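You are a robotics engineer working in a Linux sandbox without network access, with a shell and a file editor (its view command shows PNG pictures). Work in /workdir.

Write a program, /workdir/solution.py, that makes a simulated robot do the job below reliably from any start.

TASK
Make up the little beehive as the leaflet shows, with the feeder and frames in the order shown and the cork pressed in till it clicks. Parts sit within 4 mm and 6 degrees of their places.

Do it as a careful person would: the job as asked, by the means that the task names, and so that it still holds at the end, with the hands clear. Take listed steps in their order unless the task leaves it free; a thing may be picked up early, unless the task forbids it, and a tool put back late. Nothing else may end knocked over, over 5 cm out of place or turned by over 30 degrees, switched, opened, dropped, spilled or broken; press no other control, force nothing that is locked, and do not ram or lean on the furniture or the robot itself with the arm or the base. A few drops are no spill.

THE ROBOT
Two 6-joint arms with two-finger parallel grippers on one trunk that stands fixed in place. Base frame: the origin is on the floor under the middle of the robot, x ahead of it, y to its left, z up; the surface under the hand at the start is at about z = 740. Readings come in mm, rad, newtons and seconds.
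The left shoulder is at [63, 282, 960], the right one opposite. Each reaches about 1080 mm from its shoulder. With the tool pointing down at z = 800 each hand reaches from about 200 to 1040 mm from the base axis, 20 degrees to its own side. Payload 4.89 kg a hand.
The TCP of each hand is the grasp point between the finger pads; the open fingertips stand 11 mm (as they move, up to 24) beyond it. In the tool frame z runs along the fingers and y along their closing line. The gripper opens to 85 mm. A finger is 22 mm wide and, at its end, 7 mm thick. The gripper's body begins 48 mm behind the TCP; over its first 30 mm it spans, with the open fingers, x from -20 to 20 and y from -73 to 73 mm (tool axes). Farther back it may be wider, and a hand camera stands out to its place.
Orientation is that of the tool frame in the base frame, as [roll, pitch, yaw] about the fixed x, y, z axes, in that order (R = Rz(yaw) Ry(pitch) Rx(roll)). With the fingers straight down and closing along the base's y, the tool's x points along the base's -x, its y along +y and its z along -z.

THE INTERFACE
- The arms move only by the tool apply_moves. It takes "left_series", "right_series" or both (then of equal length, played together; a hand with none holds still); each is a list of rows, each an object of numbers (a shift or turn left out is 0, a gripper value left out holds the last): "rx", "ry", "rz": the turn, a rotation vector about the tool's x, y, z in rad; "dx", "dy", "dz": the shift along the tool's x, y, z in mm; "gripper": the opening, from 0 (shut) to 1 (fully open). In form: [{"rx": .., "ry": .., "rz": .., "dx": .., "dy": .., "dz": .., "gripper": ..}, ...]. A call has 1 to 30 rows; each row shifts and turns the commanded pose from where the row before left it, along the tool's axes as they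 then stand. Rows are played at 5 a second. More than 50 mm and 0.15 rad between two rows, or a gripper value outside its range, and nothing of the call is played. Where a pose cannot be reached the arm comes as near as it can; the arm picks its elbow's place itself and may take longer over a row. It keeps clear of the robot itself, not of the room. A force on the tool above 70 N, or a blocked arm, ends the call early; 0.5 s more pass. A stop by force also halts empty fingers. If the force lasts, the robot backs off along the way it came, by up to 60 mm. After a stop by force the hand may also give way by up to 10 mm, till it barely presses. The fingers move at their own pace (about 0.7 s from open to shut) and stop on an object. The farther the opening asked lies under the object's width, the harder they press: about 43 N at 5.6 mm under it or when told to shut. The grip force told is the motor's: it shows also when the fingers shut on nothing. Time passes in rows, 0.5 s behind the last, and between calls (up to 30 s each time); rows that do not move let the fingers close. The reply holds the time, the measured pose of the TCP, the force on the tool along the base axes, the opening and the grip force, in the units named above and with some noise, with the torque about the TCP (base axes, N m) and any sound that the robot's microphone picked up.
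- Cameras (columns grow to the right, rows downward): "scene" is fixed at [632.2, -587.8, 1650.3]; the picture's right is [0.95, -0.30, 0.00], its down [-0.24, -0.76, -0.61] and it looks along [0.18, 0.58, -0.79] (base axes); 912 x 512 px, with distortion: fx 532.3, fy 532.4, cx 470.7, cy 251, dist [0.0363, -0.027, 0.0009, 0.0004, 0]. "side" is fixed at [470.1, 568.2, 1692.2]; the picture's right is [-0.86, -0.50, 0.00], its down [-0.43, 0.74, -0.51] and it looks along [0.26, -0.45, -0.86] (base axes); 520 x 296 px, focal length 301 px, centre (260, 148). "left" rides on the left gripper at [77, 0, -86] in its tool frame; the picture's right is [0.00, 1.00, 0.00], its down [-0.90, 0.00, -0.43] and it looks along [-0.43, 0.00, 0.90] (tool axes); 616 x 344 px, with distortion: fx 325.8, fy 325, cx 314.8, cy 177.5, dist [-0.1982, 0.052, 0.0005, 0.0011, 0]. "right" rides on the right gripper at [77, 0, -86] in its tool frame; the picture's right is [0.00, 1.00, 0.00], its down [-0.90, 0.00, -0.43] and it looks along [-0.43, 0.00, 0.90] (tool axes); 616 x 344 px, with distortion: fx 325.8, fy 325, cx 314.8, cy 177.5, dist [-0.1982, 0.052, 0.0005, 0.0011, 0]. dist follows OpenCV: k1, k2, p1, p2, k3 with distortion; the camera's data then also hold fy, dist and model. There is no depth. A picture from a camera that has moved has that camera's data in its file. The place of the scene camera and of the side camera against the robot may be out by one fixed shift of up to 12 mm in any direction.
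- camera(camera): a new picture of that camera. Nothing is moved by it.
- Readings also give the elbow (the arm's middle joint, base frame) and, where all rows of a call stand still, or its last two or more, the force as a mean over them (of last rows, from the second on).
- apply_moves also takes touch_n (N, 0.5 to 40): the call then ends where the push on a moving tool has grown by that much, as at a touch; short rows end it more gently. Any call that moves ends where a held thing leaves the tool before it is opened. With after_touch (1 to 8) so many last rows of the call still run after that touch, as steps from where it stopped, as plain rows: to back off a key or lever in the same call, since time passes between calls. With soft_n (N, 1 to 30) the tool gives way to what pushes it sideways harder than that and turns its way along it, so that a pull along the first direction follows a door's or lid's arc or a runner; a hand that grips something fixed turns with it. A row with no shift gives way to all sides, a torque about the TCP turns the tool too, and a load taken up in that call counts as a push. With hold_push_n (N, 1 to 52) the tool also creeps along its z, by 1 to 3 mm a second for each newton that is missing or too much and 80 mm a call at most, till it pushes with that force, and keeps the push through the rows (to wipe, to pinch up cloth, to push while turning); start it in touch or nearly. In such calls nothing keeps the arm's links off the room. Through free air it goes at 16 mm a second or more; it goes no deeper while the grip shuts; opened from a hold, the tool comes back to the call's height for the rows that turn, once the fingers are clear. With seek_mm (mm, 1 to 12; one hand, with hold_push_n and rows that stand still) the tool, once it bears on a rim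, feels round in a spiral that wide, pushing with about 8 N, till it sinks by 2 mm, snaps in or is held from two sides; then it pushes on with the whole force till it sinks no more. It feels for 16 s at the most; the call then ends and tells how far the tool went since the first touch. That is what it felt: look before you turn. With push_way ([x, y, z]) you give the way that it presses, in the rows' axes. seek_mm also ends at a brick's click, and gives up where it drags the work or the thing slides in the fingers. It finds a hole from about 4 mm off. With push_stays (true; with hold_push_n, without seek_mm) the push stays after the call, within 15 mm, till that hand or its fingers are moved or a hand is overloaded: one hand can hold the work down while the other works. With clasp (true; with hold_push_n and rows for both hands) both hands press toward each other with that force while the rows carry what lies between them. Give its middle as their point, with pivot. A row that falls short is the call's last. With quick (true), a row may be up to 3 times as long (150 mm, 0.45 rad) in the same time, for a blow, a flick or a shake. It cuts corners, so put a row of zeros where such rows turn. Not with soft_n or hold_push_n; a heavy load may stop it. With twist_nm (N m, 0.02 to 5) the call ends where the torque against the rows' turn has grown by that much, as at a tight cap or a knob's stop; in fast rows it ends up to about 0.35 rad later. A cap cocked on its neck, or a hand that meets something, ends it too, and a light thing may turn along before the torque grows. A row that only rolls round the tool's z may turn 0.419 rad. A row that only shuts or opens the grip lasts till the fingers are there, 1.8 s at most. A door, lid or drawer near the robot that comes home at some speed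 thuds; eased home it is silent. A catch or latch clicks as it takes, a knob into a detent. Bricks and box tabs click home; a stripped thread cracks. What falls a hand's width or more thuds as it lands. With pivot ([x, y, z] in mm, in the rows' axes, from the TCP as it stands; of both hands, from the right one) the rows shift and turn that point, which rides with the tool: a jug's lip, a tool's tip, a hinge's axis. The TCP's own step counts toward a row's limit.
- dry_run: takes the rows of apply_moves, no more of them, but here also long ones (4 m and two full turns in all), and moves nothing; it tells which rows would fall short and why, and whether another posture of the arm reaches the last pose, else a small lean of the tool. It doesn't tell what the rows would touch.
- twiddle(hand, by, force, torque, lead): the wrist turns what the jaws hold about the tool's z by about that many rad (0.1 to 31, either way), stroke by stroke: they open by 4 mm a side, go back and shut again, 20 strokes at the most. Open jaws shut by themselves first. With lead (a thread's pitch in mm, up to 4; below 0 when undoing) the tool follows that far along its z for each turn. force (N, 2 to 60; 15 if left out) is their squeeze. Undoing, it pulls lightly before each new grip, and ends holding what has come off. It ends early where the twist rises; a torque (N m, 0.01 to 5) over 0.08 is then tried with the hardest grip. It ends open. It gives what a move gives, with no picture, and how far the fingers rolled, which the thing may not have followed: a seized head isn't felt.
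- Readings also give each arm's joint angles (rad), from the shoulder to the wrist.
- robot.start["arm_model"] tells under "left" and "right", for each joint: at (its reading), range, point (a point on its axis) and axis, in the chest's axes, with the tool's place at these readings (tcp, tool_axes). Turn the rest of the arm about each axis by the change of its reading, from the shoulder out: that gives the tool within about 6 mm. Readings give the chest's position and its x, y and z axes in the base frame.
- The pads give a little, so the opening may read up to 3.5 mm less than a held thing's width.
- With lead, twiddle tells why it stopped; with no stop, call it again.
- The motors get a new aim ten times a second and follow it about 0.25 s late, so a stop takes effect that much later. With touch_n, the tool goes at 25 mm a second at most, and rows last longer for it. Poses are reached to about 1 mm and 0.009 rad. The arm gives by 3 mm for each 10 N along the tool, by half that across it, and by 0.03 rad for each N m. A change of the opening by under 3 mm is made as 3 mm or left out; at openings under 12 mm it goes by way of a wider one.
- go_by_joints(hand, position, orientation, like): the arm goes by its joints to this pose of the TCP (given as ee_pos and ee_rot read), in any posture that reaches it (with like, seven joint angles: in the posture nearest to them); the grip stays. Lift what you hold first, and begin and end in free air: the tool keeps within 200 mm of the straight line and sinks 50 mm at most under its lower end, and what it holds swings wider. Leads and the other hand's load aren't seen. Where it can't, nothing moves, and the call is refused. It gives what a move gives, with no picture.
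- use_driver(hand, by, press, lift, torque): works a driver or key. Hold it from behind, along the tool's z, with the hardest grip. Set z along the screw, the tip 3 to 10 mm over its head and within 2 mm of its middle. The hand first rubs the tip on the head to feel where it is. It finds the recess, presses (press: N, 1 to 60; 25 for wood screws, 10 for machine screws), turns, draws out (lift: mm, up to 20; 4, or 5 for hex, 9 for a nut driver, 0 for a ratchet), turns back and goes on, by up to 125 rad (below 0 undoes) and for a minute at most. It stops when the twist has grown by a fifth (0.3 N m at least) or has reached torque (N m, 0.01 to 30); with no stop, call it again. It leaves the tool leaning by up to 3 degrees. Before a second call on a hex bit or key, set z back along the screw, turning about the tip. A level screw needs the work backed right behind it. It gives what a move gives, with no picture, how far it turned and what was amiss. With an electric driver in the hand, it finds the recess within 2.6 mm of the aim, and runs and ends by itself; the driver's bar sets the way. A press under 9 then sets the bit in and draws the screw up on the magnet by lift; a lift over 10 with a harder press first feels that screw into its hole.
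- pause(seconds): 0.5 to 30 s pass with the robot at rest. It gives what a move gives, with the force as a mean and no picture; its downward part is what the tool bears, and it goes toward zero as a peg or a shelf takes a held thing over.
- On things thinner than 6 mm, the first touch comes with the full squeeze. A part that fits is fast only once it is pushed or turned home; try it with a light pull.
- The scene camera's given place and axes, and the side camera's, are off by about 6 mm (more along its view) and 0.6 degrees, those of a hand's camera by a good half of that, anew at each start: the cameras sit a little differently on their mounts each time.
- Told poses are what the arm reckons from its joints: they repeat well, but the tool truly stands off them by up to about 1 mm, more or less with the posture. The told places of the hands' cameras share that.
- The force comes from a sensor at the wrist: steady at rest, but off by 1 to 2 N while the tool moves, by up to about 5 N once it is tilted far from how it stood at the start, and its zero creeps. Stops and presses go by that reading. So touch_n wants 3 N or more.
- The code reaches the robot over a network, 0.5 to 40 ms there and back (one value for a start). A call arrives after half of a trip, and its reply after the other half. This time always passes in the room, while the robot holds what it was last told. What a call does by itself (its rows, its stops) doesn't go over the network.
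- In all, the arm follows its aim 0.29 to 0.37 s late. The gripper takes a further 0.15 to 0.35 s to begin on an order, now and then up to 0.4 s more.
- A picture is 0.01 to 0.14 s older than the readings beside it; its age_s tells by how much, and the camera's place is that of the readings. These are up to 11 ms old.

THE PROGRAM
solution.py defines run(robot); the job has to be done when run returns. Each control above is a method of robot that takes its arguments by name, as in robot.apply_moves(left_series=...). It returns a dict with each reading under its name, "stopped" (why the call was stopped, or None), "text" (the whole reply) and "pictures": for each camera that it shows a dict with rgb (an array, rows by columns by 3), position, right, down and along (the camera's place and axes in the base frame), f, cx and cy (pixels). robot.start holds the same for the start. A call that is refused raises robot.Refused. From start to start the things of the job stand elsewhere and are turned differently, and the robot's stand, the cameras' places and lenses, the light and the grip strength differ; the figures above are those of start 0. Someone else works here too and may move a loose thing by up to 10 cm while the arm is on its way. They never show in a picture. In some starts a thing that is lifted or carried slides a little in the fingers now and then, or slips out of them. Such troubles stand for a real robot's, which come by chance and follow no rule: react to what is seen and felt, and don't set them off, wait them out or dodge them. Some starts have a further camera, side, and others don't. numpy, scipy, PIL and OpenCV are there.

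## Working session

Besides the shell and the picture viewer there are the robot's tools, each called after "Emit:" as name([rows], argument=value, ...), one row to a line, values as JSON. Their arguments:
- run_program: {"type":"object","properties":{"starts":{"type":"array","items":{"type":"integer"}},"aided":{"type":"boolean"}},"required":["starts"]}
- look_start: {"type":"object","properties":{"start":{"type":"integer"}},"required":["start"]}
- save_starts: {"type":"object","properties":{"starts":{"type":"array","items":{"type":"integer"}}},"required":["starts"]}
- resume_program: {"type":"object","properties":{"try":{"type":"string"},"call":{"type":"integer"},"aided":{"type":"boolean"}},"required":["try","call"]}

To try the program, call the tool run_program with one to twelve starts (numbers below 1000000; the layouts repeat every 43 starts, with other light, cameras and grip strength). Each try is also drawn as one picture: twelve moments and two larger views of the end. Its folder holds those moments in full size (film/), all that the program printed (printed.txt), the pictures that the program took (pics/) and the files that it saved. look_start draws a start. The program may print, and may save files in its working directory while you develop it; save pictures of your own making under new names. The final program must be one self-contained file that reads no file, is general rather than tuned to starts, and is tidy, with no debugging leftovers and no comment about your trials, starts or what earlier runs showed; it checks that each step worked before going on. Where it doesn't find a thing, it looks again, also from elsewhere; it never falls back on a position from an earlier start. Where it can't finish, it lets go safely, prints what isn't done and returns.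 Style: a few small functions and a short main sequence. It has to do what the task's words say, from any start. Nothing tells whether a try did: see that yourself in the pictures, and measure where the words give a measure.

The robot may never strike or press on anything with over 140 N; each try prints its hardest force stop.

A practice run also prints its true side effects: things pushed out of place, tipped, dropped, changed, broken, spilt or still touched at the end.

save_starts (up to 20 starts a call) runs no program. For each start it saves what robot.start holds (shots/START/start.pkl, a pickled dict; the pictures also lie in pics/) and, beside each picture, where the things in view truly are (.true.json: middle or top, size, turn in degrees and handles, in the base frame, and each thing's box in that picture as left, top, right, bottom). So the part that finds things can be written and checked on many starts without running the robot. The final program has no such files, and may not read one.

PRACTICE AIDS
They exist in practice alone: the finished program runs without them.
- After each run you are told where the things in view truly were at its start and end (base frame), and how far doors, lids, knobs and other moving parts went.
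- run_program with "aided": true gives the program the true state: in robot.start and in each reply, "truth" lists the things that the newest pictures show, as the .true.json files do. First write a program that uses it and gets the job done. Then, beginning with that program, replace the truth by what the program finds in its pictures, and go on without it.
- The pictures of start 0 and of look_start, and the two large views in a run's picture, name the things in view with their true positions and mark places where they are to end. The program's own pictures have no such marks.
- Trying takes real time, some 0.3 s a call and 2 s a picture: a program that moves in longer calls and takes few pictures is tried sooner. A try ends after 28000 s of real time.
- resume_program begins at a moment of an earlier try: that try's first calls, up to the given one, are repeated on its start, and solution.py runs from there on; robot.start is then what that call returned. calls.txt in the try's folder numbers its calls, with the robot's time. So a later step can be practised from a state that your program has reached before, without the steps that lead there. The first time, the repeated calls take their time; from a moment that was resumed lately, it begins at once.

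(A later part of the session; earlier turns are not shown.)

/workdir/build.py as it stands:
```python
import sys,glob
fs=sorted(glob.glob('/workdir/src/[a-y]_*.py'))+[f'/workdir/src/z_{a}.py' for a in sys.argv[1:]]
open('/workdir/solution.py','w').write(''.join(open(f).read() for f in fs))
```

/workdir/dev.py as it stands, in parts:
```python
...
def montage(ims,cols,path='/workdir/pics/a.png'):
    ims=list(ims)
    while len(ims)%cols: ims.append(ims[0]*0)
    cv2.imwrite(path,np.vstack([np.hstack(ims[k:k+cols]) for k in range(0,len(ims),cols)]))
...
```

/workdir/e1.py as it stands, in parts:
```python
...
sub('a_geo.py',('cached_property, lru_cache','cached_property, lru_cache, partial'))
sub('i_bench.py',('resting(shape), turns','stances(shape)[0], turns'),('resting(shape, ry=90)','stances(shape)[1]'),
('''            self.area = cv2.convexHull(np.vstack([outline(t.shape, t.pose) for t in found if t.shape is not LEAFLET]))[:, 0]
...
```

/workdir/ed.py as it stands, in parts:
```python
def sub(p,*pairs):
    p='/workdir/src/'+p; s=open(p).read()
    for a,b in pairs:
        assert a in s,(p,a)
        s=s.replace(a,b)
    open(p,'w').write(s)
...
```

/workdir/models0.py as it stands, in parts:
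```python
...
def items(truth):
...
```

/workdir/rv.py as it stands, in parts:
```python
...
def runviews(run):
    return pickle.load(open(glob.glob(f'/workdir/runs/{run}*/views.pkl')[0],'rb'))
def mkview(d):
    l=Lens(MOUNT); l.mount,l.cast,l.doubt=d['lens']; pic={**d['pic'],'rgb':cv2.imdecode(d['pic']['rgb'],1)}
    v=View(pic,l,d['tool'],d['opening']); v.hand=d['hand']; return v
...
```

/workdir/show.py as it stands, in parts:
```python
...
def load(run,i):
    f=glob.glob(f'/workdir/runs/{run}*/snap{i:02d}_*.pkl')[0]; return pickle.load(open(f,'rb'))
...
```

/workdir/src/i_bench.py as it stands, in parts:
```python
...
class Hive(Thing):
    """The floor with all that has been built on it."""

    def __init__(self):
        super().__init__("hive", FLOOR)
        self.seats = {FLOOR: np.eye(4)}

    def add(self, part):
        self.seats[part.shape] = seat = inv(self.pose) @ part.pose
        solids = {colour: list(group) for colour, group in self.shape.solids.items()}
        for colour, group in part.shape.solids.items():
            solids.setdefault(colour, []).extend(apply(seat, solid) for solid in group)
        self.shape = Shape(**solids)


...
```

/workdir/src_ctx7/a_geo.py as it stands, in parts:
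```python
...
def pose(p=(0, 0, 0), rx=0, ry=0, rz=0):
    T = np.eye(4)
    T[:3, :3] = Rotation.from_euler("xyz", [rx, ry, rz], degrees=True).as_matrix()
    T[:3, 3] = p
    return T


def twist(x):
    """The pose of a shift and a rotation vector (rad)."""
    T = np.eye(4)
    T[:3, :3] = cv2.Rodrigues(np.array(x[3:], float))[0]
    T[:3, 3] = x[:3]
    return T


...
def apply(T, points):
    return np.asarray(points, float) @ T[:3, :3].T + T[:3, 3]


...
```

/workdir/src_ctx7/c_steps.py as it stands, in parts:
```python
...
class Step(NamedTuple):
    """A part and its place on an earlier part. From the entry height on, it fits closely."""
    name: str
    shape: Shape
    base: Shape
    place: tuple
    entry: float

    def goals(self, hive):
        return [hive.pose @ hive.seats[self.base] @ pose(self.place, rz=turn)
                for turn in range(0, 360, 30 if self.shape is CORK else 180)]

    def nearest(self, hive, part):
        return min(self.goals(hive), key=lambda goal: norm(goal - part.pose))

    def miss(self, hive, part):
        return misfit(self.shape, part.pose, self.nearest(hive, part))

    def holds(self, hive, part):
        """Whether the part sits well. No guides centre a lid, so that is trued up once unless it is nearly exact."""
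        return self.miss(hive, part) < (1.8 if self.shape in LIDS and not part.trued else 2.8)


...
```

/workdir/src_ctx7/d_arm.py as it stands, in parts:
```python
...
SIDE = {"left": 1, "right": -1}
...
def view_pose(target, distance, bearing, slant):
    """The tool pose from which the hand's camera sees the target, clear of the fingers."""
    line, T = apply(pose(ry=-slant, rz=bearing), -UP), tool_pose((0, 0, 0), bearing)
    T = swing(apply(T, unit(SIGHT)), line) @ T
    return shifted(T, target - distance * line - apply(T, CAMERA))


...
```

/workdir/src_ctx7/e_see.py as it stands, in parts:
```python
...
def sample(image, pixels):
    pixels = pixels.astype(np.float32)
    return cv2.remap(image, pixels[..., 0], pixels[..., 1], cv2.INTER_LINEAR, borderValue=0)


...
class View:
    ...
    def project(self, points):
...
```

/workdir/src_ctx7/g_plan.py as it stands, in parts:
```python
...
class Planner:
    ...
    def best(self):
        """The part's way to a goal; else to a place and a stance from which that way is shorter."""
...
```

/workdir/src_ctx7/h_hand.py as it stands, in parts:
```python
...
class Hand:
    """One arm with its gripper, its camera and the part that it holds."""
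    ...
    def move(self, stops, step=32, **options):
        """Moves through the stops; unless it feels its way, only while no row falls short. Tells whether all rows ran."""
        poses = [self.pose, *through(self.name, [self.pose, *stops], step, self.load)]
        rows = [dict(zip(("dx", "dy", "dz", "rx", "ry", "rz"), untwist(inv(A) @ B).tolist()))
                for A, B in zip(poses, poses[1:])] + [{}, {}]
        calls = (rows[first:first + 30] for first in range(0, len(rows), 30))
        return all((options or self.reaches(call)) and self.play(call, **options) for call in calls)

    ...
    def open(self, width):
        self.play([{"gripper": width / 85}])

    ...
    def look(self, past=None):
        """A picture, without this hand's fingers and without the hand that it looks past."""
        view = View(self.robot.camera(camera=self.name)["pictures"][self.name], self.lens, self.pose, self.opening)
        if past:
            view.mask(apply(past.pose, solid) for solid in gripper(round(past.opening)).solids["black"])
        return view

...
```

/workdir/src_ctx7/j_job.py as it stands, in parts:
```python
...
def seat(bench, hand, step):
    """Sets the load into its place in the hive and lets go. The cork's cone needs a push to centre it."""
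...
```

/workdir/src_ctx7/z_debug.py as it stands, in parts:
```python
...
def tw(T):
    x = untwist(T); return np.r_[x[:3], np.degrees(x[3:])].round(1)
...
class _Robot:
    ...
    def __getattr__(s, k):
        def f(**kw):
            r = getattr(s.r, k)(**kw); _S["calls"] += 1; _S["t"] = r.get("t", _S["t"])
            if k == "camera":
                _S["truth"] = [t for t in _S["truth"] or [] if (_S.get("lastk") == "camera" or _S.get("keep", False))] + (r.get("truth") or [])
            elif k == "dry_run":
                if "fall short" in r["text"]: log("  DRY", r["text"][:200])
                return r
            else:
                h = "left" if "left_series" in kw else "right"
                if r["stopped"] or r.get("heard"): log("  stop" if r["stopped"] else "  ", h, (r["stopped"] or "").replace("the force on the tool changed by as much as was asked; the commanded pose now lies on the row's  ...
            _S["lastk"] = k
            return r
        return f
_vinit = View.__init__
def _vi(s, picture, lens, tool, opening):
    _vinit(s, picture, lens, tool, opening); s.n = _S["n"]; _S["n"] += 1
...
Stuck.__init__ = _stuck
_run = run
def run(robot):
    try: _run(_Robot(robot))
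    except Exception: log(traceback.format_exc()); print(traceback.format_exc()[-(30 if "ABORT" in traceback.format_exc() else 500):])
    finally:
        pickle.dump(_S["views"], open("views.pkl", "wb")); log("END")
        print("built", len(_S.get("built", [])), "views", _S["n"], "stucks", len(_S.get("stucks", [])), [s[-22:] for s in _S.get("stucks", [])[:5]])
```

Emit:
run_program(starts=[109,84,55,103,78,108], aided=true)

```text
start 109: the program ran to its end; ended at 1027 s after 586 calls; force stops 0; side effects: none; picture: runs/024_start109/film.png
truly, at the start (base frame, mm): hive floor middle [572.0, -90.0, 766.0], turned 179.0 degrees; entrance bar middle [754.0, -44.0, 748.0], turned -89.0 degrees; hive body middle [521.0, 236.0, 797.0], turned -93.0 degrees; frame feeder middle [819.0, -19.0, 751.0], turned -178.0 degrees; honey frame middle [723.0, 271.0, 800.0], turned -94.0 degrees; brood frame middle [726.0, 315.0, 800.0], turned -94.0 degrees; brood frame middle [714.0, 139.0, 800.0], turned -94.0 degrees; honey frame middle [720.0, 227.0, 800.0], turned -94.0 degrees; crown board middle [516.0, -338.0, 751.0], turned 88.0 degrees; hive roof middle [739.0, -400.0, 782.0], turned -96.0 degrees; cork stopper middle [800.0, -215.0, 753.0], turned -82.0 degrees; frame holder middle [720.0, 227.0, 793.0], turned -94.0 degrees
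truly, at the end (base frame, mm): hive floor middle [572.0, -90.0, 766.0], turned 179.0 degrees; entrance bar middle [572.0, -29.0, 772.0], turned 180.0 degrees; hive body middle [571.0, -106.0, 837.0], turned 179.0 degrees; frame feeder middle [495.0, -104.0, 844.0], turned -1.0 degrees; honey frame middle [533.0, -105.0, 843.0], turned -1.0 degrees; brood frame middle [609.0, -107.0, 843.0], turned -1.0 degrees; brood frame middle [571.0, -105.0, 843.0], turned 179.0 degrees; honey frame middle [647.0, -107.0, 843.0], turned 179.0 degrees; crown board middle [572.0, -105.0, 906.0], turned -1.0 degrees; hive roof middle [572.0, -105.0, 929.0], turned -1.0 degrees; cork stopper middle [572.0, -105.0, 919.0], turned -142.0 degrees
built 10 views 149 stucks 1 ['was stopped on its way']

start 84: the program ran to its end; ended at 1032 s after 583 calls; force stops 0; side effects: none; picture: runs/024_start84/film.png
truly, at the start (base frame, mm): hive floor middle [768.0, -25.0, 766.0], turned -88.0 degrees; entrance bar middle [601.0, -27.0, 748.0], turned 75.0 degrees; hive body middle [677.0, 248.0, 797.0], turned -88.0 degrees; frame feeder middle [1000.0, 189.0, 787.0], turned 4.0 degrees; honey frame middle [864.0, 315.0, 800.0], turned -90.0 degrees; brood frame middle [864.0, 359.0, 800.0], turned -90.0 degrees; brood frame middle [865.0, 183.0, 800.0], turned -90.0 degrees; honey frame middle [865.0, 271.0, 800.0], turned -90.0 degrees; crown board middle [669.0, -368.0, 751.0], turned -93.0 degrees; hive roof middle [910.0, -376.0, 782.0], turned -86.0 degrees; cork stopper middle [971.0, -41.0, 753.0], turned -117.0 degrees; frame holder middle [865.0, 271.0, 793.0], turned -90.0 degrees
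truly, at the end (base frame, mm): hive floor middle [768.0, -25.0, 766.0], turned -88.0 degrees; entrance bar middle [708.0, -26.0, 772.0], turned 92.0 degrees; hive body middle [784.0, -24.0, 837.0], turned -88.0 degrees; frame feeder middle [786.0, -100.0, 844.0], turned -88.0 degrees; honey frame middle [785.0, -62.0, 843.0], turned -88.0 degrees; brood frame middle [782.0, 13.0, 843.0], turned -88.0 degrees; brood frame middle [784.0, -25.0, 843.0], turned -88.0 degrees; honey frame middle [782.0, 52.0, 843.0], turned -88.0 degrees; crown board middle [784.0, -25.0, 906.0], turned -89.0 degrees; hive roof middle [784.0, -25.0, 929.0], turned 91.0 degrees; cork stopper middle [784.0, -25.0, 919.0], turned -106.0 degrees
built 10 views 148 stucks 1 ['he cork had been moved']

start 55: the program ran to its end; ended at 1219 s after 676 calls; force stops 0; side effects: none; picture: runs/024_start55/film.png
truly, at the start (base frame, mm): hive floor middle [723.0, -23.0, 766.0], turned 162.0 degrees; entrance bar middle [972.0, 10.0, 748.0], turned 94.0 degrees; hive body middle [675.0, 262.0, 797.0], turned -86.0 degrees; frame feeder middle [912.0, 237.0, 801.0], turned -82.0 degrees; honey frame middle [900.0, 324.0, 800.0], turned -82.0 degrees; brood frame middle [894.0, 367.0, 800.0], turned -82.0 degrees; brood frame middle [918.0, 193.0, 800.0], turned -82.0 degrees; honey frame middle [906.0, 280.0, 800.0], turned -82.0 degrees; crown board middle [646.0, -404.0, 751.0], turned -87.0 degrees; hive roof middle [886.0, -294.0, 782.0], turned -1.0 degrees; cork stopper middle [912.0, -79.0, 753.0], turned 87.0 degrees
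truly, at the end (base frame, mm): hive floor middle [723.0, -23.0, 766.0], turned 162.0 degrees; entrance bar middle [741.0, 34.0, 772.0], turned -18.0 degrees; hive body middle [718.0, -39.0, 837.0], turned 163.0 degrees; frame feeder middle [645.0, -16.0, 844.0], turned -17.0 degrees; honey frame middle [681.0, -27.0, 843.0], turned 163.0 degrees; brood frame middle [718.0, -39.0, 843.0], turned 162.0 degrees; brood frame middle [754.0, -50.0, 843.0], turned 162.0 degrees; honey frame middle [790.0, -63.0, 843.0], turned 162.0 degrees; crown board middle [719.0, -39.0, 906.0], turned 161.0 degrees; hive roof middle [717.0, -38.0, 929.0], turned -18.0 degrees; cork stopper middle [719.0, -39.0, 919.0], turned 46.0 degrees
built 10 views 182 stucks 1 ['n board had been moved']

start 103: the program ran to its end; ended at 910 s after 501 calls; force stops 0; side effects: none; picture: runs/024_start103/film.png
truly, at the start (base frame, mm): hive floor middle [699.0, -59.0, 766.0], turned -5.0 degrees; entrance bar middle [985.0, -5.0, 748.0], turned 115.0 degrees; hive body middle [674.0, 200.0, 797.0], turned -99.0 degrees; frame feeder middle [938.0, 40.0, 787.0], turned -155.0 degrees; honey frame middle [884.0, 306.0, 800.0], turned -89.0 degrees; brood frame middle [883.0, 350.0, 800.0], turned -89.0 degrees; brood frame middle [885.0, 174.0, 800.0], turned -89.0 degrees; honey frame middle [884.0, 262.0, 800.0], turned -89.0 degrees; crown board middle [652.0, -333.0, 751.0], turned -94.0 degrees; hive roof middle [890.0, -380.0, 782.0], turned 104.0 degrees; cork stopper middle [870.0, -122.0, 753.0], turned 15.0 degrees; frame holder middle [884.0, 262.0, 793.0], turned -89.0 degrees
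truly, at the end (base frame, mm): hive floor middle [699.0, -59.0, 766.0], turned -5.0 degrees; entrance bar middle [694.0, -118.0, 772.0], turned -4.0 degrees; hive body middle [700.0, -41.0, 837.0], turned 175.0 degrees; frame feeder middle [625.0, -35.0, 844.0], turned 175.0 degrees; honey frame middle [662.0, -38.0, 843.0], turned -5.0 degrees; brood frame middle [700.0, -41.0, 843.0], turned 175.0 degrees; brood frame middle [738.0, -44.0, 843.0], turned 175.0 degrees; honey frame middle [775.0, -47.0, 843.0], turned 175.0 degrees; crown board middle [701.0, -41.0, 906.0], turned 175.0 degrees; hive roof middle [701.0, -41.0, 929.0], turned -5.0 degrees; cork stopper middle [701.0, -41.0, 919.0], turned -81.0 degrees
built 10 views 129 stucks 0 []

start 78: the program ran to its end; ended at 1272 s after 737 calls; force stops 0; side effects: none; picture: runs/024_start78/film.png
truly, at the start (base frame, mm): hive floor middle [602.0, -25.0, 766.0], turned -98.0 degrees; entrance bar middle [789.0, 28.0, 748.0], turned -66.0 degrees; hive body middle [567.0, 365.0, 797.0], turned -89.0 degrees; frame feeder middle [863.0, 78.0, 751.0], turned -153.0 degrees; honey frame middle [757.0, 317.0, 800.0], turned -90.0 degrees; brood frame middle [757.0, 361.0, 800.0], turned -90.0 degrees; brood frame middle [756.0, 185.0, 800.0], turned -90.0 degrees; honey frame middle [756.0, 273.0, 800.0], turned -90.0 degrees; crown board middle [579.0, -349.0, 751.0], turned -88.0 degrees; hive roof middle [792.0, -382.0, 782.0], turned -95.0 degrees; cork stopper middle [883.0, -92.0, 753.0], turned 164.0 degrees; frame holder middle [756.0, 273.0, 793.0], turned -90.0 degrees; hive leaflet middle [1039.0, -94.0, 873.0], turned -92.0 degrees
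truly, at the end (base frame, mm): hive floor middle [602.0, -25.0, 766.0], turned -98.0 degrees; entrance bar middle [543.0, -16.0, 772.0], turned -98.0 degrees; hive body middle [618.0, -27.0, 837.0], turned -98.0 degrees; frame feeder middle [608.0, -103.0, 844.0], turned 82.0 degrees; honey frame middle [613.0, -65.0, 843.0], turned -98.0 degrees; brood frame middle [623.0, 10.0, 843.0], turned -98.0 degrees; brood frame middle [618.0, -28.0, 843.0], turned -98.0 degrees; honey frame middle [629.0, 48.0, 843.0], turned -98.0 degrees; crown board middle [620.0, -27.0, 906.0], turned 82.0 degrees; hive roof middle [620.0, -28.0, 929.0], turned 81.0 degrees; cork stopper middle [620.0, -27.0, 919.0], turned 97.0 degrees
built 10 views 186 stucks 3 ['mething was in the way', 'mething was in the way', 'n board had been moved']

start 108: the program ran to its end; ended at 1036 s after 574 calls; force stops 0; side effects: none; picture: runs/024_start108/film.png
truly, at the start (base frame, mm): hive floor middle [711.0, -77.0, 766.0], turned 13.0 degrees; entrance bar middle [914.0, -84.0, 748.0], turned -90.0 degrees; hive body middle [681.0, 234.0, 797.0], turned -87.0 degrees; frame feeder middle [988.0, 197.0, 787.0], turned -178.0 degrees; honey frame middle [875.0, 249.0, 800.0], turned -90.0 degrees; brood frame middle [875.0, 293.0, 800.0], turned -90.0 degrees; brood frame middle [875.0, 117.0, 800.0], turned -90.0 degrees; honey frame middle [875.0, 205.0, 800.0], turned -90.0 degrees; crown board middle [654.0, -347.0, 751.0], turned -87.0 degrees; hive roof middle [895.0, -442.0, 782.0], turned -92.0 degrees; cork stopper middle [839.0, -252.0, 753.0], turned 126.0 degrees; frame holder middle [875.0, 205.0, 793.0], turned -90.0 degrees
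truly, at the end (base frame, mm): hive floor middle [711.0, -77.0, 766.0], turned 13.0 degrees; entrance bar middle [724.0, -135.0, 772.0], turned -167.0 degrees; hive body middle [708.0, -60.0, 837.0], turned -167.0 degrees; frame feeder middle [781.0, -43.0, 844.0], turned 13.0 degrees; honey frame middle [744.0, -51.0, 843.0], turned 13.0 degrees; brood frame middle [707.0, -60.0, 843.0], turned -167.0 degrees; brood frame middle [671.0, -69.0, 843.0], turned -167.0 degrees; honey frame middle [634.0, -77.0, 843.0], turned 13.0 degrees; crown board middle [707.0, -63.0, 906.0], turned -166.0 degrees; hive roof middle [707.0, -61.0, 929.0], turned -166.0 degrees; cork stopper middle [707.0, -63.0, 919.0], turned 140.0 degrees
built 10 views 148 stucks 1 ['he body had been moved']
```

```bash
cd /workdir; for d in runs/01[4-9]* runs/02*; do [ -f $d/log.txt ] && echo "$(basename $d) $(grep -h 'ADDED body' $d/log.txt | sed 's/.*ADDED//' | tr -s ' ') $(grep -h 'ADDED feeder' $d/log.txt | sed 's/.*ADDED//' | tr -s ' ')"; done | cut -c1-130; ls pics | head -40
```

```text
014_start6  body [ 0.8 -0.4 39. 0. 0. 179.4]  feeder [ 75.7 -0.2 151.3 -0. 0. 179.5]
014_start9  body [ -0.3 -0.4 39. 0. -0. 179.9]  feeder [ 76.1 -0.8 151.3 0. 0. -0.1]
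015_start3  body [-0.1 0. 39. -0. -0. -0.1] 
015_start7  
016_start35  
016_start36  
017_start43  body [ -0.5 -0.3 39. -0. 0. -179.9]  feeder [ 76. -1.8 152.8 0. 0.1 179.9]
017_start70  body [ 0.3 1.2 39. -0. -0. -0.2]  feeder [-75.9 3.1 151.3 -0. -0. -0.2]
017_start81  body [ 0.2 -0.6 39. 0. 0. 179.8]  feeder [ 75.5 -0.7 151.3 -0. 0. 0. ]
017_start91  body [ 0.1 0.1 39. -0. -0. 179.9]  feeder [ 76.4 0.2 151.3 0. -0. 0.2]
018_start91  
019_start53  
019_start65  
019_start79  
019_start87  
020_start53  body [ -0.1 -0.5 40. 0. -0. -179.9]  feeder [ 76.3 -0.8 152. -0. -0. -179.6]
020_start65  body [-1.9 -0.1 40. 0. -0. -0.1]  feeder [-78. 0.2 152. -0. 0. 179.8]
020_start79  body [ -0.9 -0.1 40. -0. 0. -179.9]  feeder [ 74.8 -0.6 152. 0. -0. -0.1]
020_start87  body [ 0.4 -1. 40. 0. 0. -179.8]  feeder [ 76.3 -0.1 152. -0. -0. 0.3]
021_start56  body [ -0.1 -0.5 40. 0. 0. -179.8]  feeder [ 76. -1.2 152. 0. 0. -180. ]
021_start66  body [ 1.5 -0.6 40. 0. -0. 179.8] 
021_start69  body [ -1. -0.6 40. -0. 0. -180. ]  feeder [ 75.6 -0.1 152. 0. 0. -179.9]
021_start80  body [ -0.6 -1. 40. 0. -0. 179.8]  feeder [ 76.2 -1.1 152. 0. 0. -179.8]
024_start103  body [-0.3 0.6 40. -0. 0. -0.1]  feeder [-75.5 0.9 152. -0. 0. -0.3]
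024_start108  body [ -1.6 0.3 40. -0. 0. 179.9]  feeder [ 75.4 0.2 152. -0. 0. 179.7]
024_start109  body [ 1.3 -1.6 40. -0. 0. 179.2]  feeder [ 77.2 -3.5 152. -0. 0. -0.8]
024_start55  body [ 0.2 -0.8 40. -0. 0. 179.7]  feeder [ 75.5 -1.2 152. 0. 0. -0.4]
024_start78  body [ 0.4 -1. 40. 0. 0. -179.9]  feeder [ 76.9 -0.4 152. -0. -0. 180. ]
024_start84  body [ 0.1 -0.8 40. -0. 0. 180. ]  feeder [ 76.4 -0.6 152. 0. -0. -0.2]
a.png
b.png
fail_1_22_6.png
fail_1_26_8.png
fail_1_30_6.png
fail_2_19_4.png
fail_2_23_6.png
fail_2_41_5.png
fail_2_4_2.png
m.png
m0.png
m12.png
m16.png
m4.png
m8.png
t37.png
t38.png
```

Emit:
look_start(start=108)

```text
t: 0.0
left_ee_pos: [657.8, 237.7, 1076.7]
left_ee_rot: [-3.14, 0.0, -3.14]
left_ft_force: [0.0, 0.0, 0.0]
left_torque: [0.0, 0.0, 0.0]
left_opening: 85.2
left_finger_force: 0.0
left_joint angles: [0.079, 0.29, 0.0, 1.405, 1.695, 1.569, 0.08]
left_elbow: [180.9, 403.1, 1367.1]
right_ee_pos: [646.1, -321.3, 1035.8]
right_ee_rot: [-3.141, 0.0, -3.142]
right_ft_force: [0.0, 0.0, 0.0]
right_torque: [0.0, 0.0, 0.0]
right_opening: 85.2
right_finger_force: 0.0
right_joint angles: [-0.059, 0.236, 0.0, 1.581, 1.817, 1.571, -0.059]
right_elbow: [158.8, -419.1, 1373.0]
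chest position: [0.0, 0.0, 960.0]
chest axes: [[1.0, -0.0002, 0.0], [0.0002, 1.0, 0.0], [0.0, 0.0, 1.0]]
pictures: runs/025_start108/pics/000_scene.png, runs/025_start108/pics/000_right.png, runs/025_start108/pics/000_left.png, runs/025_start108/pics/000_side.png
```

```bash
cd /workdir && ls runs/025_start108 runs/025_start108/pics; grep -l "leaf.pkl" *.py; python -c "
import pickle; d=pickle.load(open('leaf.pkl','rb')); print(type(d), list(d)[:10] if isinstance(d,dict) else len(d))"; cat $(grep -l "leaf.pkl" *.py | head -1) | head -30
```

```text
runs/025_start108:
pics

runs/025_start108/pics:
000_left.json
000_left.png
000_right.json
000_right.png
000_scene.json
000_scene.png
000_side.json
000_side.png
t8.py
t9.py
<class 'dict'> [0, 1, 2, 3, 4, 5, 6, 7, 8, 9]
from dev import *
import os
if not os.path.exists('leaf.pkl'):
    out={}
    for s in range(43):
        st=pickle.load(open(f'shots/{s}/start.pkl','rb')); far=pose((0,0,3000))
        V=[View(st['pictures'][c],Lens(),far,85) for c in('scene','side') if c in st['pictures']]
        for v in V: v.free[:]=1
        th=layout(s); maps=Maps(V,(800,-500),(1250,500))
        G=[g@pose((k,0,0)) for g in maps.search(LEAFLET,resting(LEAFLET),range(-96,-83,2),3) for k in range(-150,151,25)]
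        a,T=best_fit(Thing('l',LEAFLET),G,V[:1],[]); out[s]=T; print(s,round(a,2),T[:2,3].round(),round(gap(LEAFLET,T,th)),end=' | ')
    pickle.dump(out,open('leaf.pkl','wb'))
```

View /workdir/runs/025_start108/pics/000_scene.png

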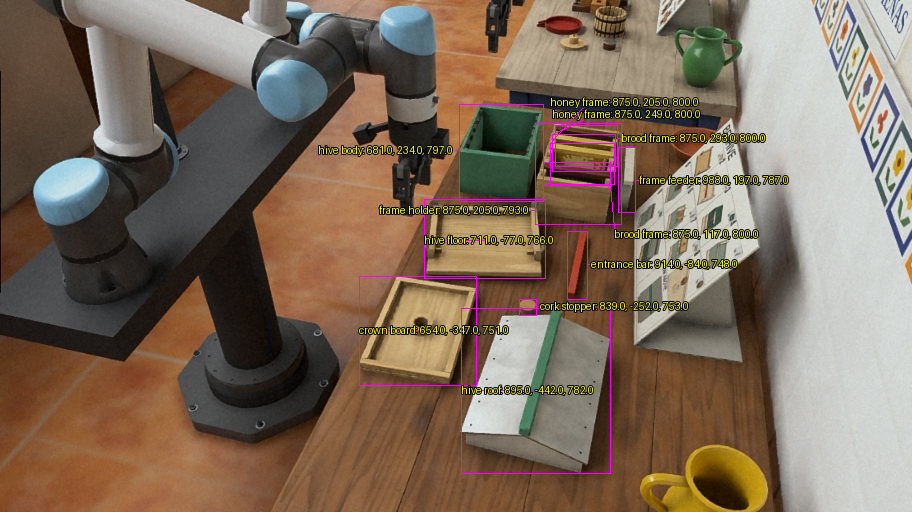

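```bash
cd /workdir && cat > t_.py <<'E'
from rv import *
import pickle
for r in ('024_start108','024_start103'):
    D=runviews(r); T=[T for n,T,h in D[20]['things'] if n=='leaflet'][0]; print(tw(T).tolist())
E
python t_.py > /tmp/lf.txt; cat /tmp/lf.txt; cat > src/z_exp.py <<E


def run(robot):
    hands = {n: Hand(robot, n) for n in SIDE}
    for h in hands.values(): h.move([h.rest])
    L = [twist(np.r_[x[:3], np.radians(x[3:])]) for x in [$(tr '\n' ',' < /tmp/lf.txt)]]
    fl = [t for t in robot.start["truth"] if t["name"] == "hive floor"][0]
    T = L[0] if fl["yaw"] > 0 else L[1]; h = hands["right"]; ims = []
    for x in (-100, 100):
        for s in (0.72, 0.28):
            h.move([view_pose(apply(T, (x, 188 * s, 264 * s)), 300, 0, 50)]); v = h.look()
            g = np.mgrid[0:1:486j, -210:210:630j]; P = apply(T, np.stack([g[1], 188 * (1 - g[0]), 264 * (1 - g[0])], -1))
            px = v.project(P); ims.append((sample(np.exp(v.image) - 25, px), sample(v.free, px), norm(px - v.centre + (0, 60), axis=2)))
    k = np.argmin([d + 1e4 * (f < 0.99) for _, f, d in ims], 0)
    cv2.imwrite("leaflet.png", cv2.resize(np.choose(k[..., None], [i for i, _, _ in ims]).clip(0, 255).astype(np.uint8)[:, :, ::-1], None, fx=1.7, fy=1.7, interpolation=cv2.INTER_CUBIC))
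E
python build.py exp
```

```text
[1035.98, -73.35, 740.01, -0.0, -0.0, -86.27]
[1052.19, -87.47, 740.0, 0.0, 0.0, -90.29]
```

Emit:
run_program(starts=[108,103], aided=true)

```text
start 108: the program ran to its end; ended at 16 s after 14 calls; force stops 0; side effects: none; picture: runs/026_start108/film.png
truly, at the start (base frame, mm): hive floor middle [711.0, -77.0, 766.0], turned 13.0 degrees; entrance bar middle [914.0, -84.0, 748.0], turned -90.0 degrees; hive body middle [681.0, 234.0, 797.0], turned -87.0 degrees; frame feeder middle [988.0, 197.0, 787.0], turned -178.0 degrees; honey frame middle [875.0, 249.0, 800.0], turned -90.0 degrees; brood frame middle [875.0, 293.0, 800.0], turned -90.0 degrees; brood frame middle [875.0, 117.0, 800.0], turned -90.0 degrees; honey frame middle [875.0, 205.0, 800.0], turned -90.0 degrees; crown board middle [654.0, -347.0, 751.0], turned -87.0 degrees; hive roof middle [895.0, -442.0, 782.0], turned -92.0 degrees; cork stopper middle [839.0, -252.0, 753.0], turned 126.0 degrees; frame holder middle [875.0, 205.0, 793.0], turned -90.0 degrees
truly, at the end (base frame, mm): hive floor middle [711.0, -77.0, 766.0], turned 13.0 degrees; entrance bar middle [914.0, -84.0, 748.0], turned -90.0 degrees; hive body middle [681.0, 234.0, 797.0], turned -87.0 degrees; frame feeder middle [988.0, 197.0, 787.0], turned -178.0 degrees; honey frame middle [875.0, 249.0, 800.0], turned -90.0 degrees; brood frame middle [875.0, 293.0, 800.0], turned -90.0 degrees; brood frame middle [875.0, 117.0, 800.0], turned -90.0 degrees; honey frame middle [875.0, 205.0, 800.0], turned -90.0 degrees; crown board middle [654.0, -347.0, 751.0], turned -87.0 degrees; hive roof middle [895.0, -442.0, 782.0], turned -92.0 degrees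; cork stopper middle [839.0, -252.0, 753.0], turned 126.0 degrees; hive leaflet middle [1128.0, -69.0, 873.0], turned -86.0 degrees; frame holder middle [875.0, 205.0, 793.0], turned -90.0 degrees

start 103: the program ran to its end; ended at 13 s after 13 calls; force stops 0; side effects: none; picture: runs/026_start103/film.png
truly, at the start (base frame, mm): hive floor middle [699.0, -59.0, 766.0], turned -5.0 degrees; entrance bar middle [985.0, -5.0, 748.0], turned 115.0 degrees; hive body middle [674.0, 200.0, 797.0], turned -99.0 degrees; frame feeder middle [938.0, 40.0, 787.0], turned -155.0 degrees; honey frame middle [884.0, 306.0, 800.0], turned -89.0 degrees; brood frame middle [883.0, 350.0, 800.0], turned -89.0 degrees; brood frame middle [885.0, 174.0, 800.0], turned -89.0 degrees; honey frame middle [884.0, 262.0, 800.0], turned -89.0 degrees; crown board middle [652.0, -333.0, 751.0], turned -94.0 degrees; hive roof middle [890.0, -380.0, 782.0], turned 104.0 degrees; cork stopper middle [870.0, -122.0, 753.0], turned 15.0 degrees; frame holder middle [884.0, 262.0, 793.0], turned -89.0 degrees
truly, at the end (base frame, mm): hive floor middle [699.0, -59.0, 766.0], turned -5.0 degrees; entrance bar middle [985.0, -5.0, 748.0], turned 115.0 degrees; hive body middle [674.0, 200.0, 797.0], turned -99.0 degrees; frame feeder middle [938.0, 40.0, 787.0], turned -155.0 degrees; honey frame middle [884.0, 306.0, 800.0], turned -89.0 degrees; brood frame middle [883.0, 350.0, 800.0], turned -89.0 degrees; brood frame middle [885.0, 174.0, 800.0], turned -89.0 degrees; honey frame middle [884.0, 262.0, 800.0], turned -89.0 degrees; crown board middle [652.0, -333.0, 751.0], turned -94.0 degrees; hive roof middle [890.0, -380.0, 782.0], turned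 104.0 degrees; cork stopper middle [870.0, -122.0, 753.0], turned 15.0 degrees; hive leaflet middle [1148.0, -91.0, 873.0], turned -90.0 degrees
```

View /workdir/runs/026_start108/leaflet.png

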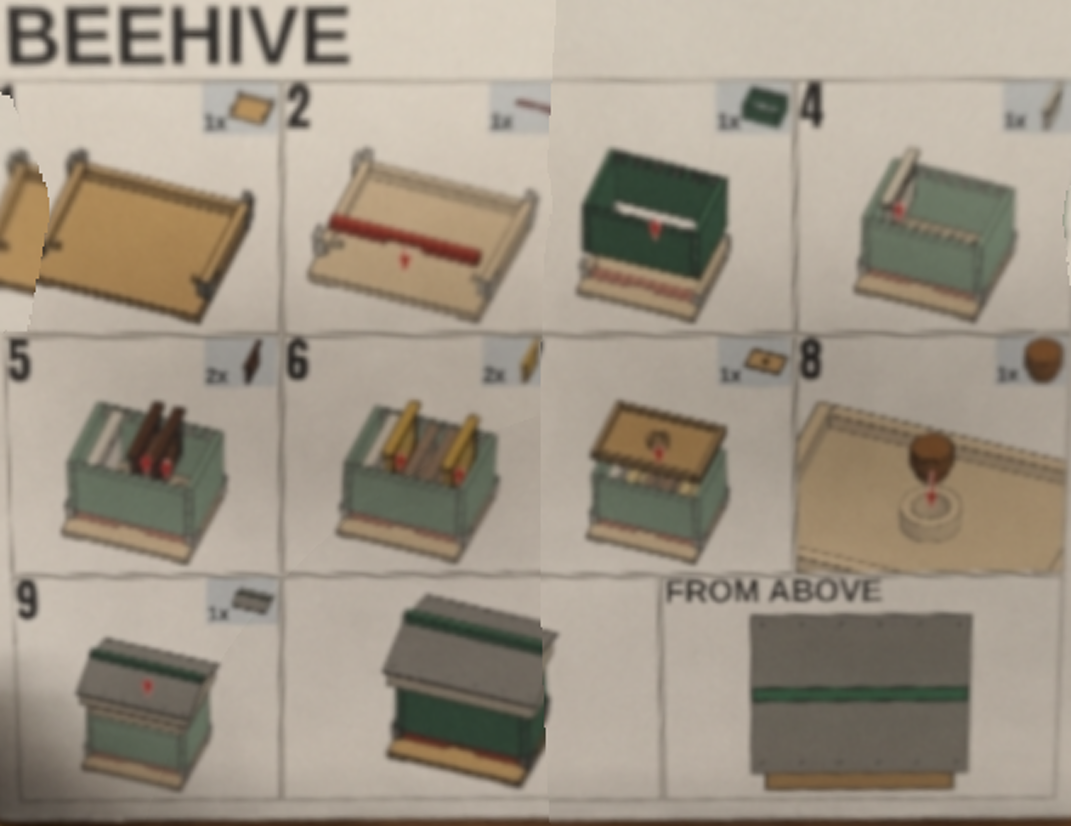

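```bash
cd /workdir && cat > /tmp/e.py <<'E'
import sys; sys.path.insert(0,'/workdir')
from ed import *
sub('i_bench.py',('''    """The floor with all that has been built on it."""''','''    """The floor with all that has been built on it. Its parts' seats face the entrance, whichever way round they went in."""'''),
('''        self.seats[part.shape] = seat = inv(self.pose) @ part.pose
''','''        seat = inv(self.pose) @ part.pose
        self.seats[part.shape] = seat @ pose(rz=180 * (seat[0, 0] < 0))
'''))
sub('c_steps.py',('''    """A part and its place on an earlier part. From the entry height on, it fits closely."""''','''    """A part and its place on an earlier part; -x is left as seen from the entrance. From the entry height on, it fits closely."""'''))
sub('z_debug.py',('''            _S["lastk"] = k
''','''            _S["lastk"] = k
            for n in {t["name"] for t in r.get("truth") or []}:
                ts = [t for t in r["truth"] if t["name"] == n]
                if len(ts) == (2 if n[:5] in ("honey", "brood") else 1): _S["seen"][n] = ts
'''),('''        print("built",''','''        try: print(verdict([(t["name"], *t["centre"], t["yaw"]) for ts in _S["seen"].values() for t in ts]))
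        except Exception: pass
        print("built",'''),('''_run = run
''',open('/workdir/judge.py').read().split('#--')[0]+'''_run = run
'''))
E
cat > judge.py <<'E'
def verdict(rows):
    "rows: (name, x, y, z, yaw); offsets of each part from its place in the floor's frame"
    _, fx, fy, fz, fa = [r for r in rows if "floor" in r[0]][0]; c, s = np.cos(np.radians(fa)), np.sin(np.radians(fa)); out = []
    places = dict(bar=[(0, -75.5, 772)], body=[(0, 0, 837)], feeder=[(-76, 0, 844)], brood=[(0, 0, 843), (38, 0, 843)], honey=[(-38, 0, 843), (76, 0, 843)], crown=[(0, 0, 906)], cork=[(0, 0, 919)], roof=[(0, 0, 929)])
    for k, P in places.items():
        got = sorted(((x - fx) * c + (y - fy) * s, -(x - fx) * s + (y - fy) * c - 16.75, z, a) for n, x, y, z, a in rows if k in n)
        assert len(got) == len(P), k
        out += [(k, np.linalg.norm(np.subtract(g[:3], p)), 0 if k == "cork" else abs((g[3] - fa + 90) % 180 - 90), g[2] - p[2]) for g, p in zip(got, P)]
    good = all(d <= 4 and a <= 6 and abs(z) < 1.1 for k, d, a, z in out); w = max(out, key=lambda o: o[1])
    return ("GOOD" if good else "BAD") + f" worst {w[0]} {w[1]:.1f} mm, turn {max(o[2] for o in out):.0f}"
#--
if __name__ == "__main__":
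    import sys, numpy as np
    for line in sys.stdin:
        if line.strip():
            tag, *items = line.strip().split(";")
            print(tag, verdict([(i.split()[0], *map(float, i.split()[1:])) for i in items]))
E
python /tmp/e.py && python build.py debug && python judge.py <<'E'
103;floor 699 -59 766 -5;bar 694 -118 772 -4;body 700 -41 837 175;feeder 625 -35 844 175;honey 662 -38 843 -5;brood 700 -41 843 175;brood 738 -44 843 175;honey 775 -47 843 175;crown 701 -41 906 175;roof 701 -41 929 -5;cork 701 -41 919 0
108;floor 711 -77 766 13;bar 724 -135 772 -167;body 708 -60 837 -167;feeder 781 -43 844 13;honey 744 -51 843 13;brood 707 -60 843 -167;brood 671 -69 843 -167;honey 634 -77 843 13;crown 707 -63 906 -166;roof 707 -61 929 -166;cork 707 -63 919 0
E
cat > t41.py <<'E'
# panels 4-6 of the leaflet in each recorded run
from rv import *
import os
ims=[];seen=set(map(int,os.environ.get('SKIP','').split()))
for p in sorted(glob.glob('runs/*/views.pkl'))[::-1]:
    s=int(p.split('start')[1].split('/')[0])
    if s%43 in seen or p[5:8]<'012': continue
    D=pickle.load(open(p,'rb'))
    if len(D)<14: continue
    T=[T for n,T,h in D[13]['things'] if n=='leaflet']
    if not T: continue
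    T=T[0]; row=[]
    for (x0,x1),(s0,s1) in (((90,215),(.92,.58)),((-110,15),(.62,.28))):
        g=np.mgrid[s0:s1:90j,x0:x1:104j]; P=apply(T,np.stack([g[1],188*g[0],264*g[0]],-1)); best=None
        for d in D[:8]+D[8::1]:
            v=mkview({**d,'lens':D[13]['lens']}) if d['n']<8 else None
            if v is None: break
            px=v.project(P); q=sample(v.free,px).mean()**4*abs(np.cross(np.r_[px[0,-1]-px[0,0],0],np.r_[px[-1,0]-px[0,0],0])[2])
            if not best or q>best[0]: best=q,sample(np.exp(v.image)-25,px)
        row.append(best[1])
    im=np.hstack(row); im=cv2.resize((im*235/np.percentile(im,95)).clip(0,255).astype(np.uint8)[:,:,::-1],None,fx=1.25,fy=1.25,interpolation=cv2.INTER_CUBIC); cv2.putText(im,str(s%43),(2,108),0,.5,(255,0,0),2); ims.append(im); seen.add(s%43)
montage(ims,5); print(sorted(seen))
E
python t41.py
```

```text
103 GOOD worst honey 2.3 mm, turn 1
108 BAD worst feeder 151.9 mm, turn 1
[0, 1, 2, 3, 4, 5, 6, 7, 9, 10, 12, 13, 14, 17, 18, 22, 23, 26, 27, 35, 36, 37, 38, 41]
```

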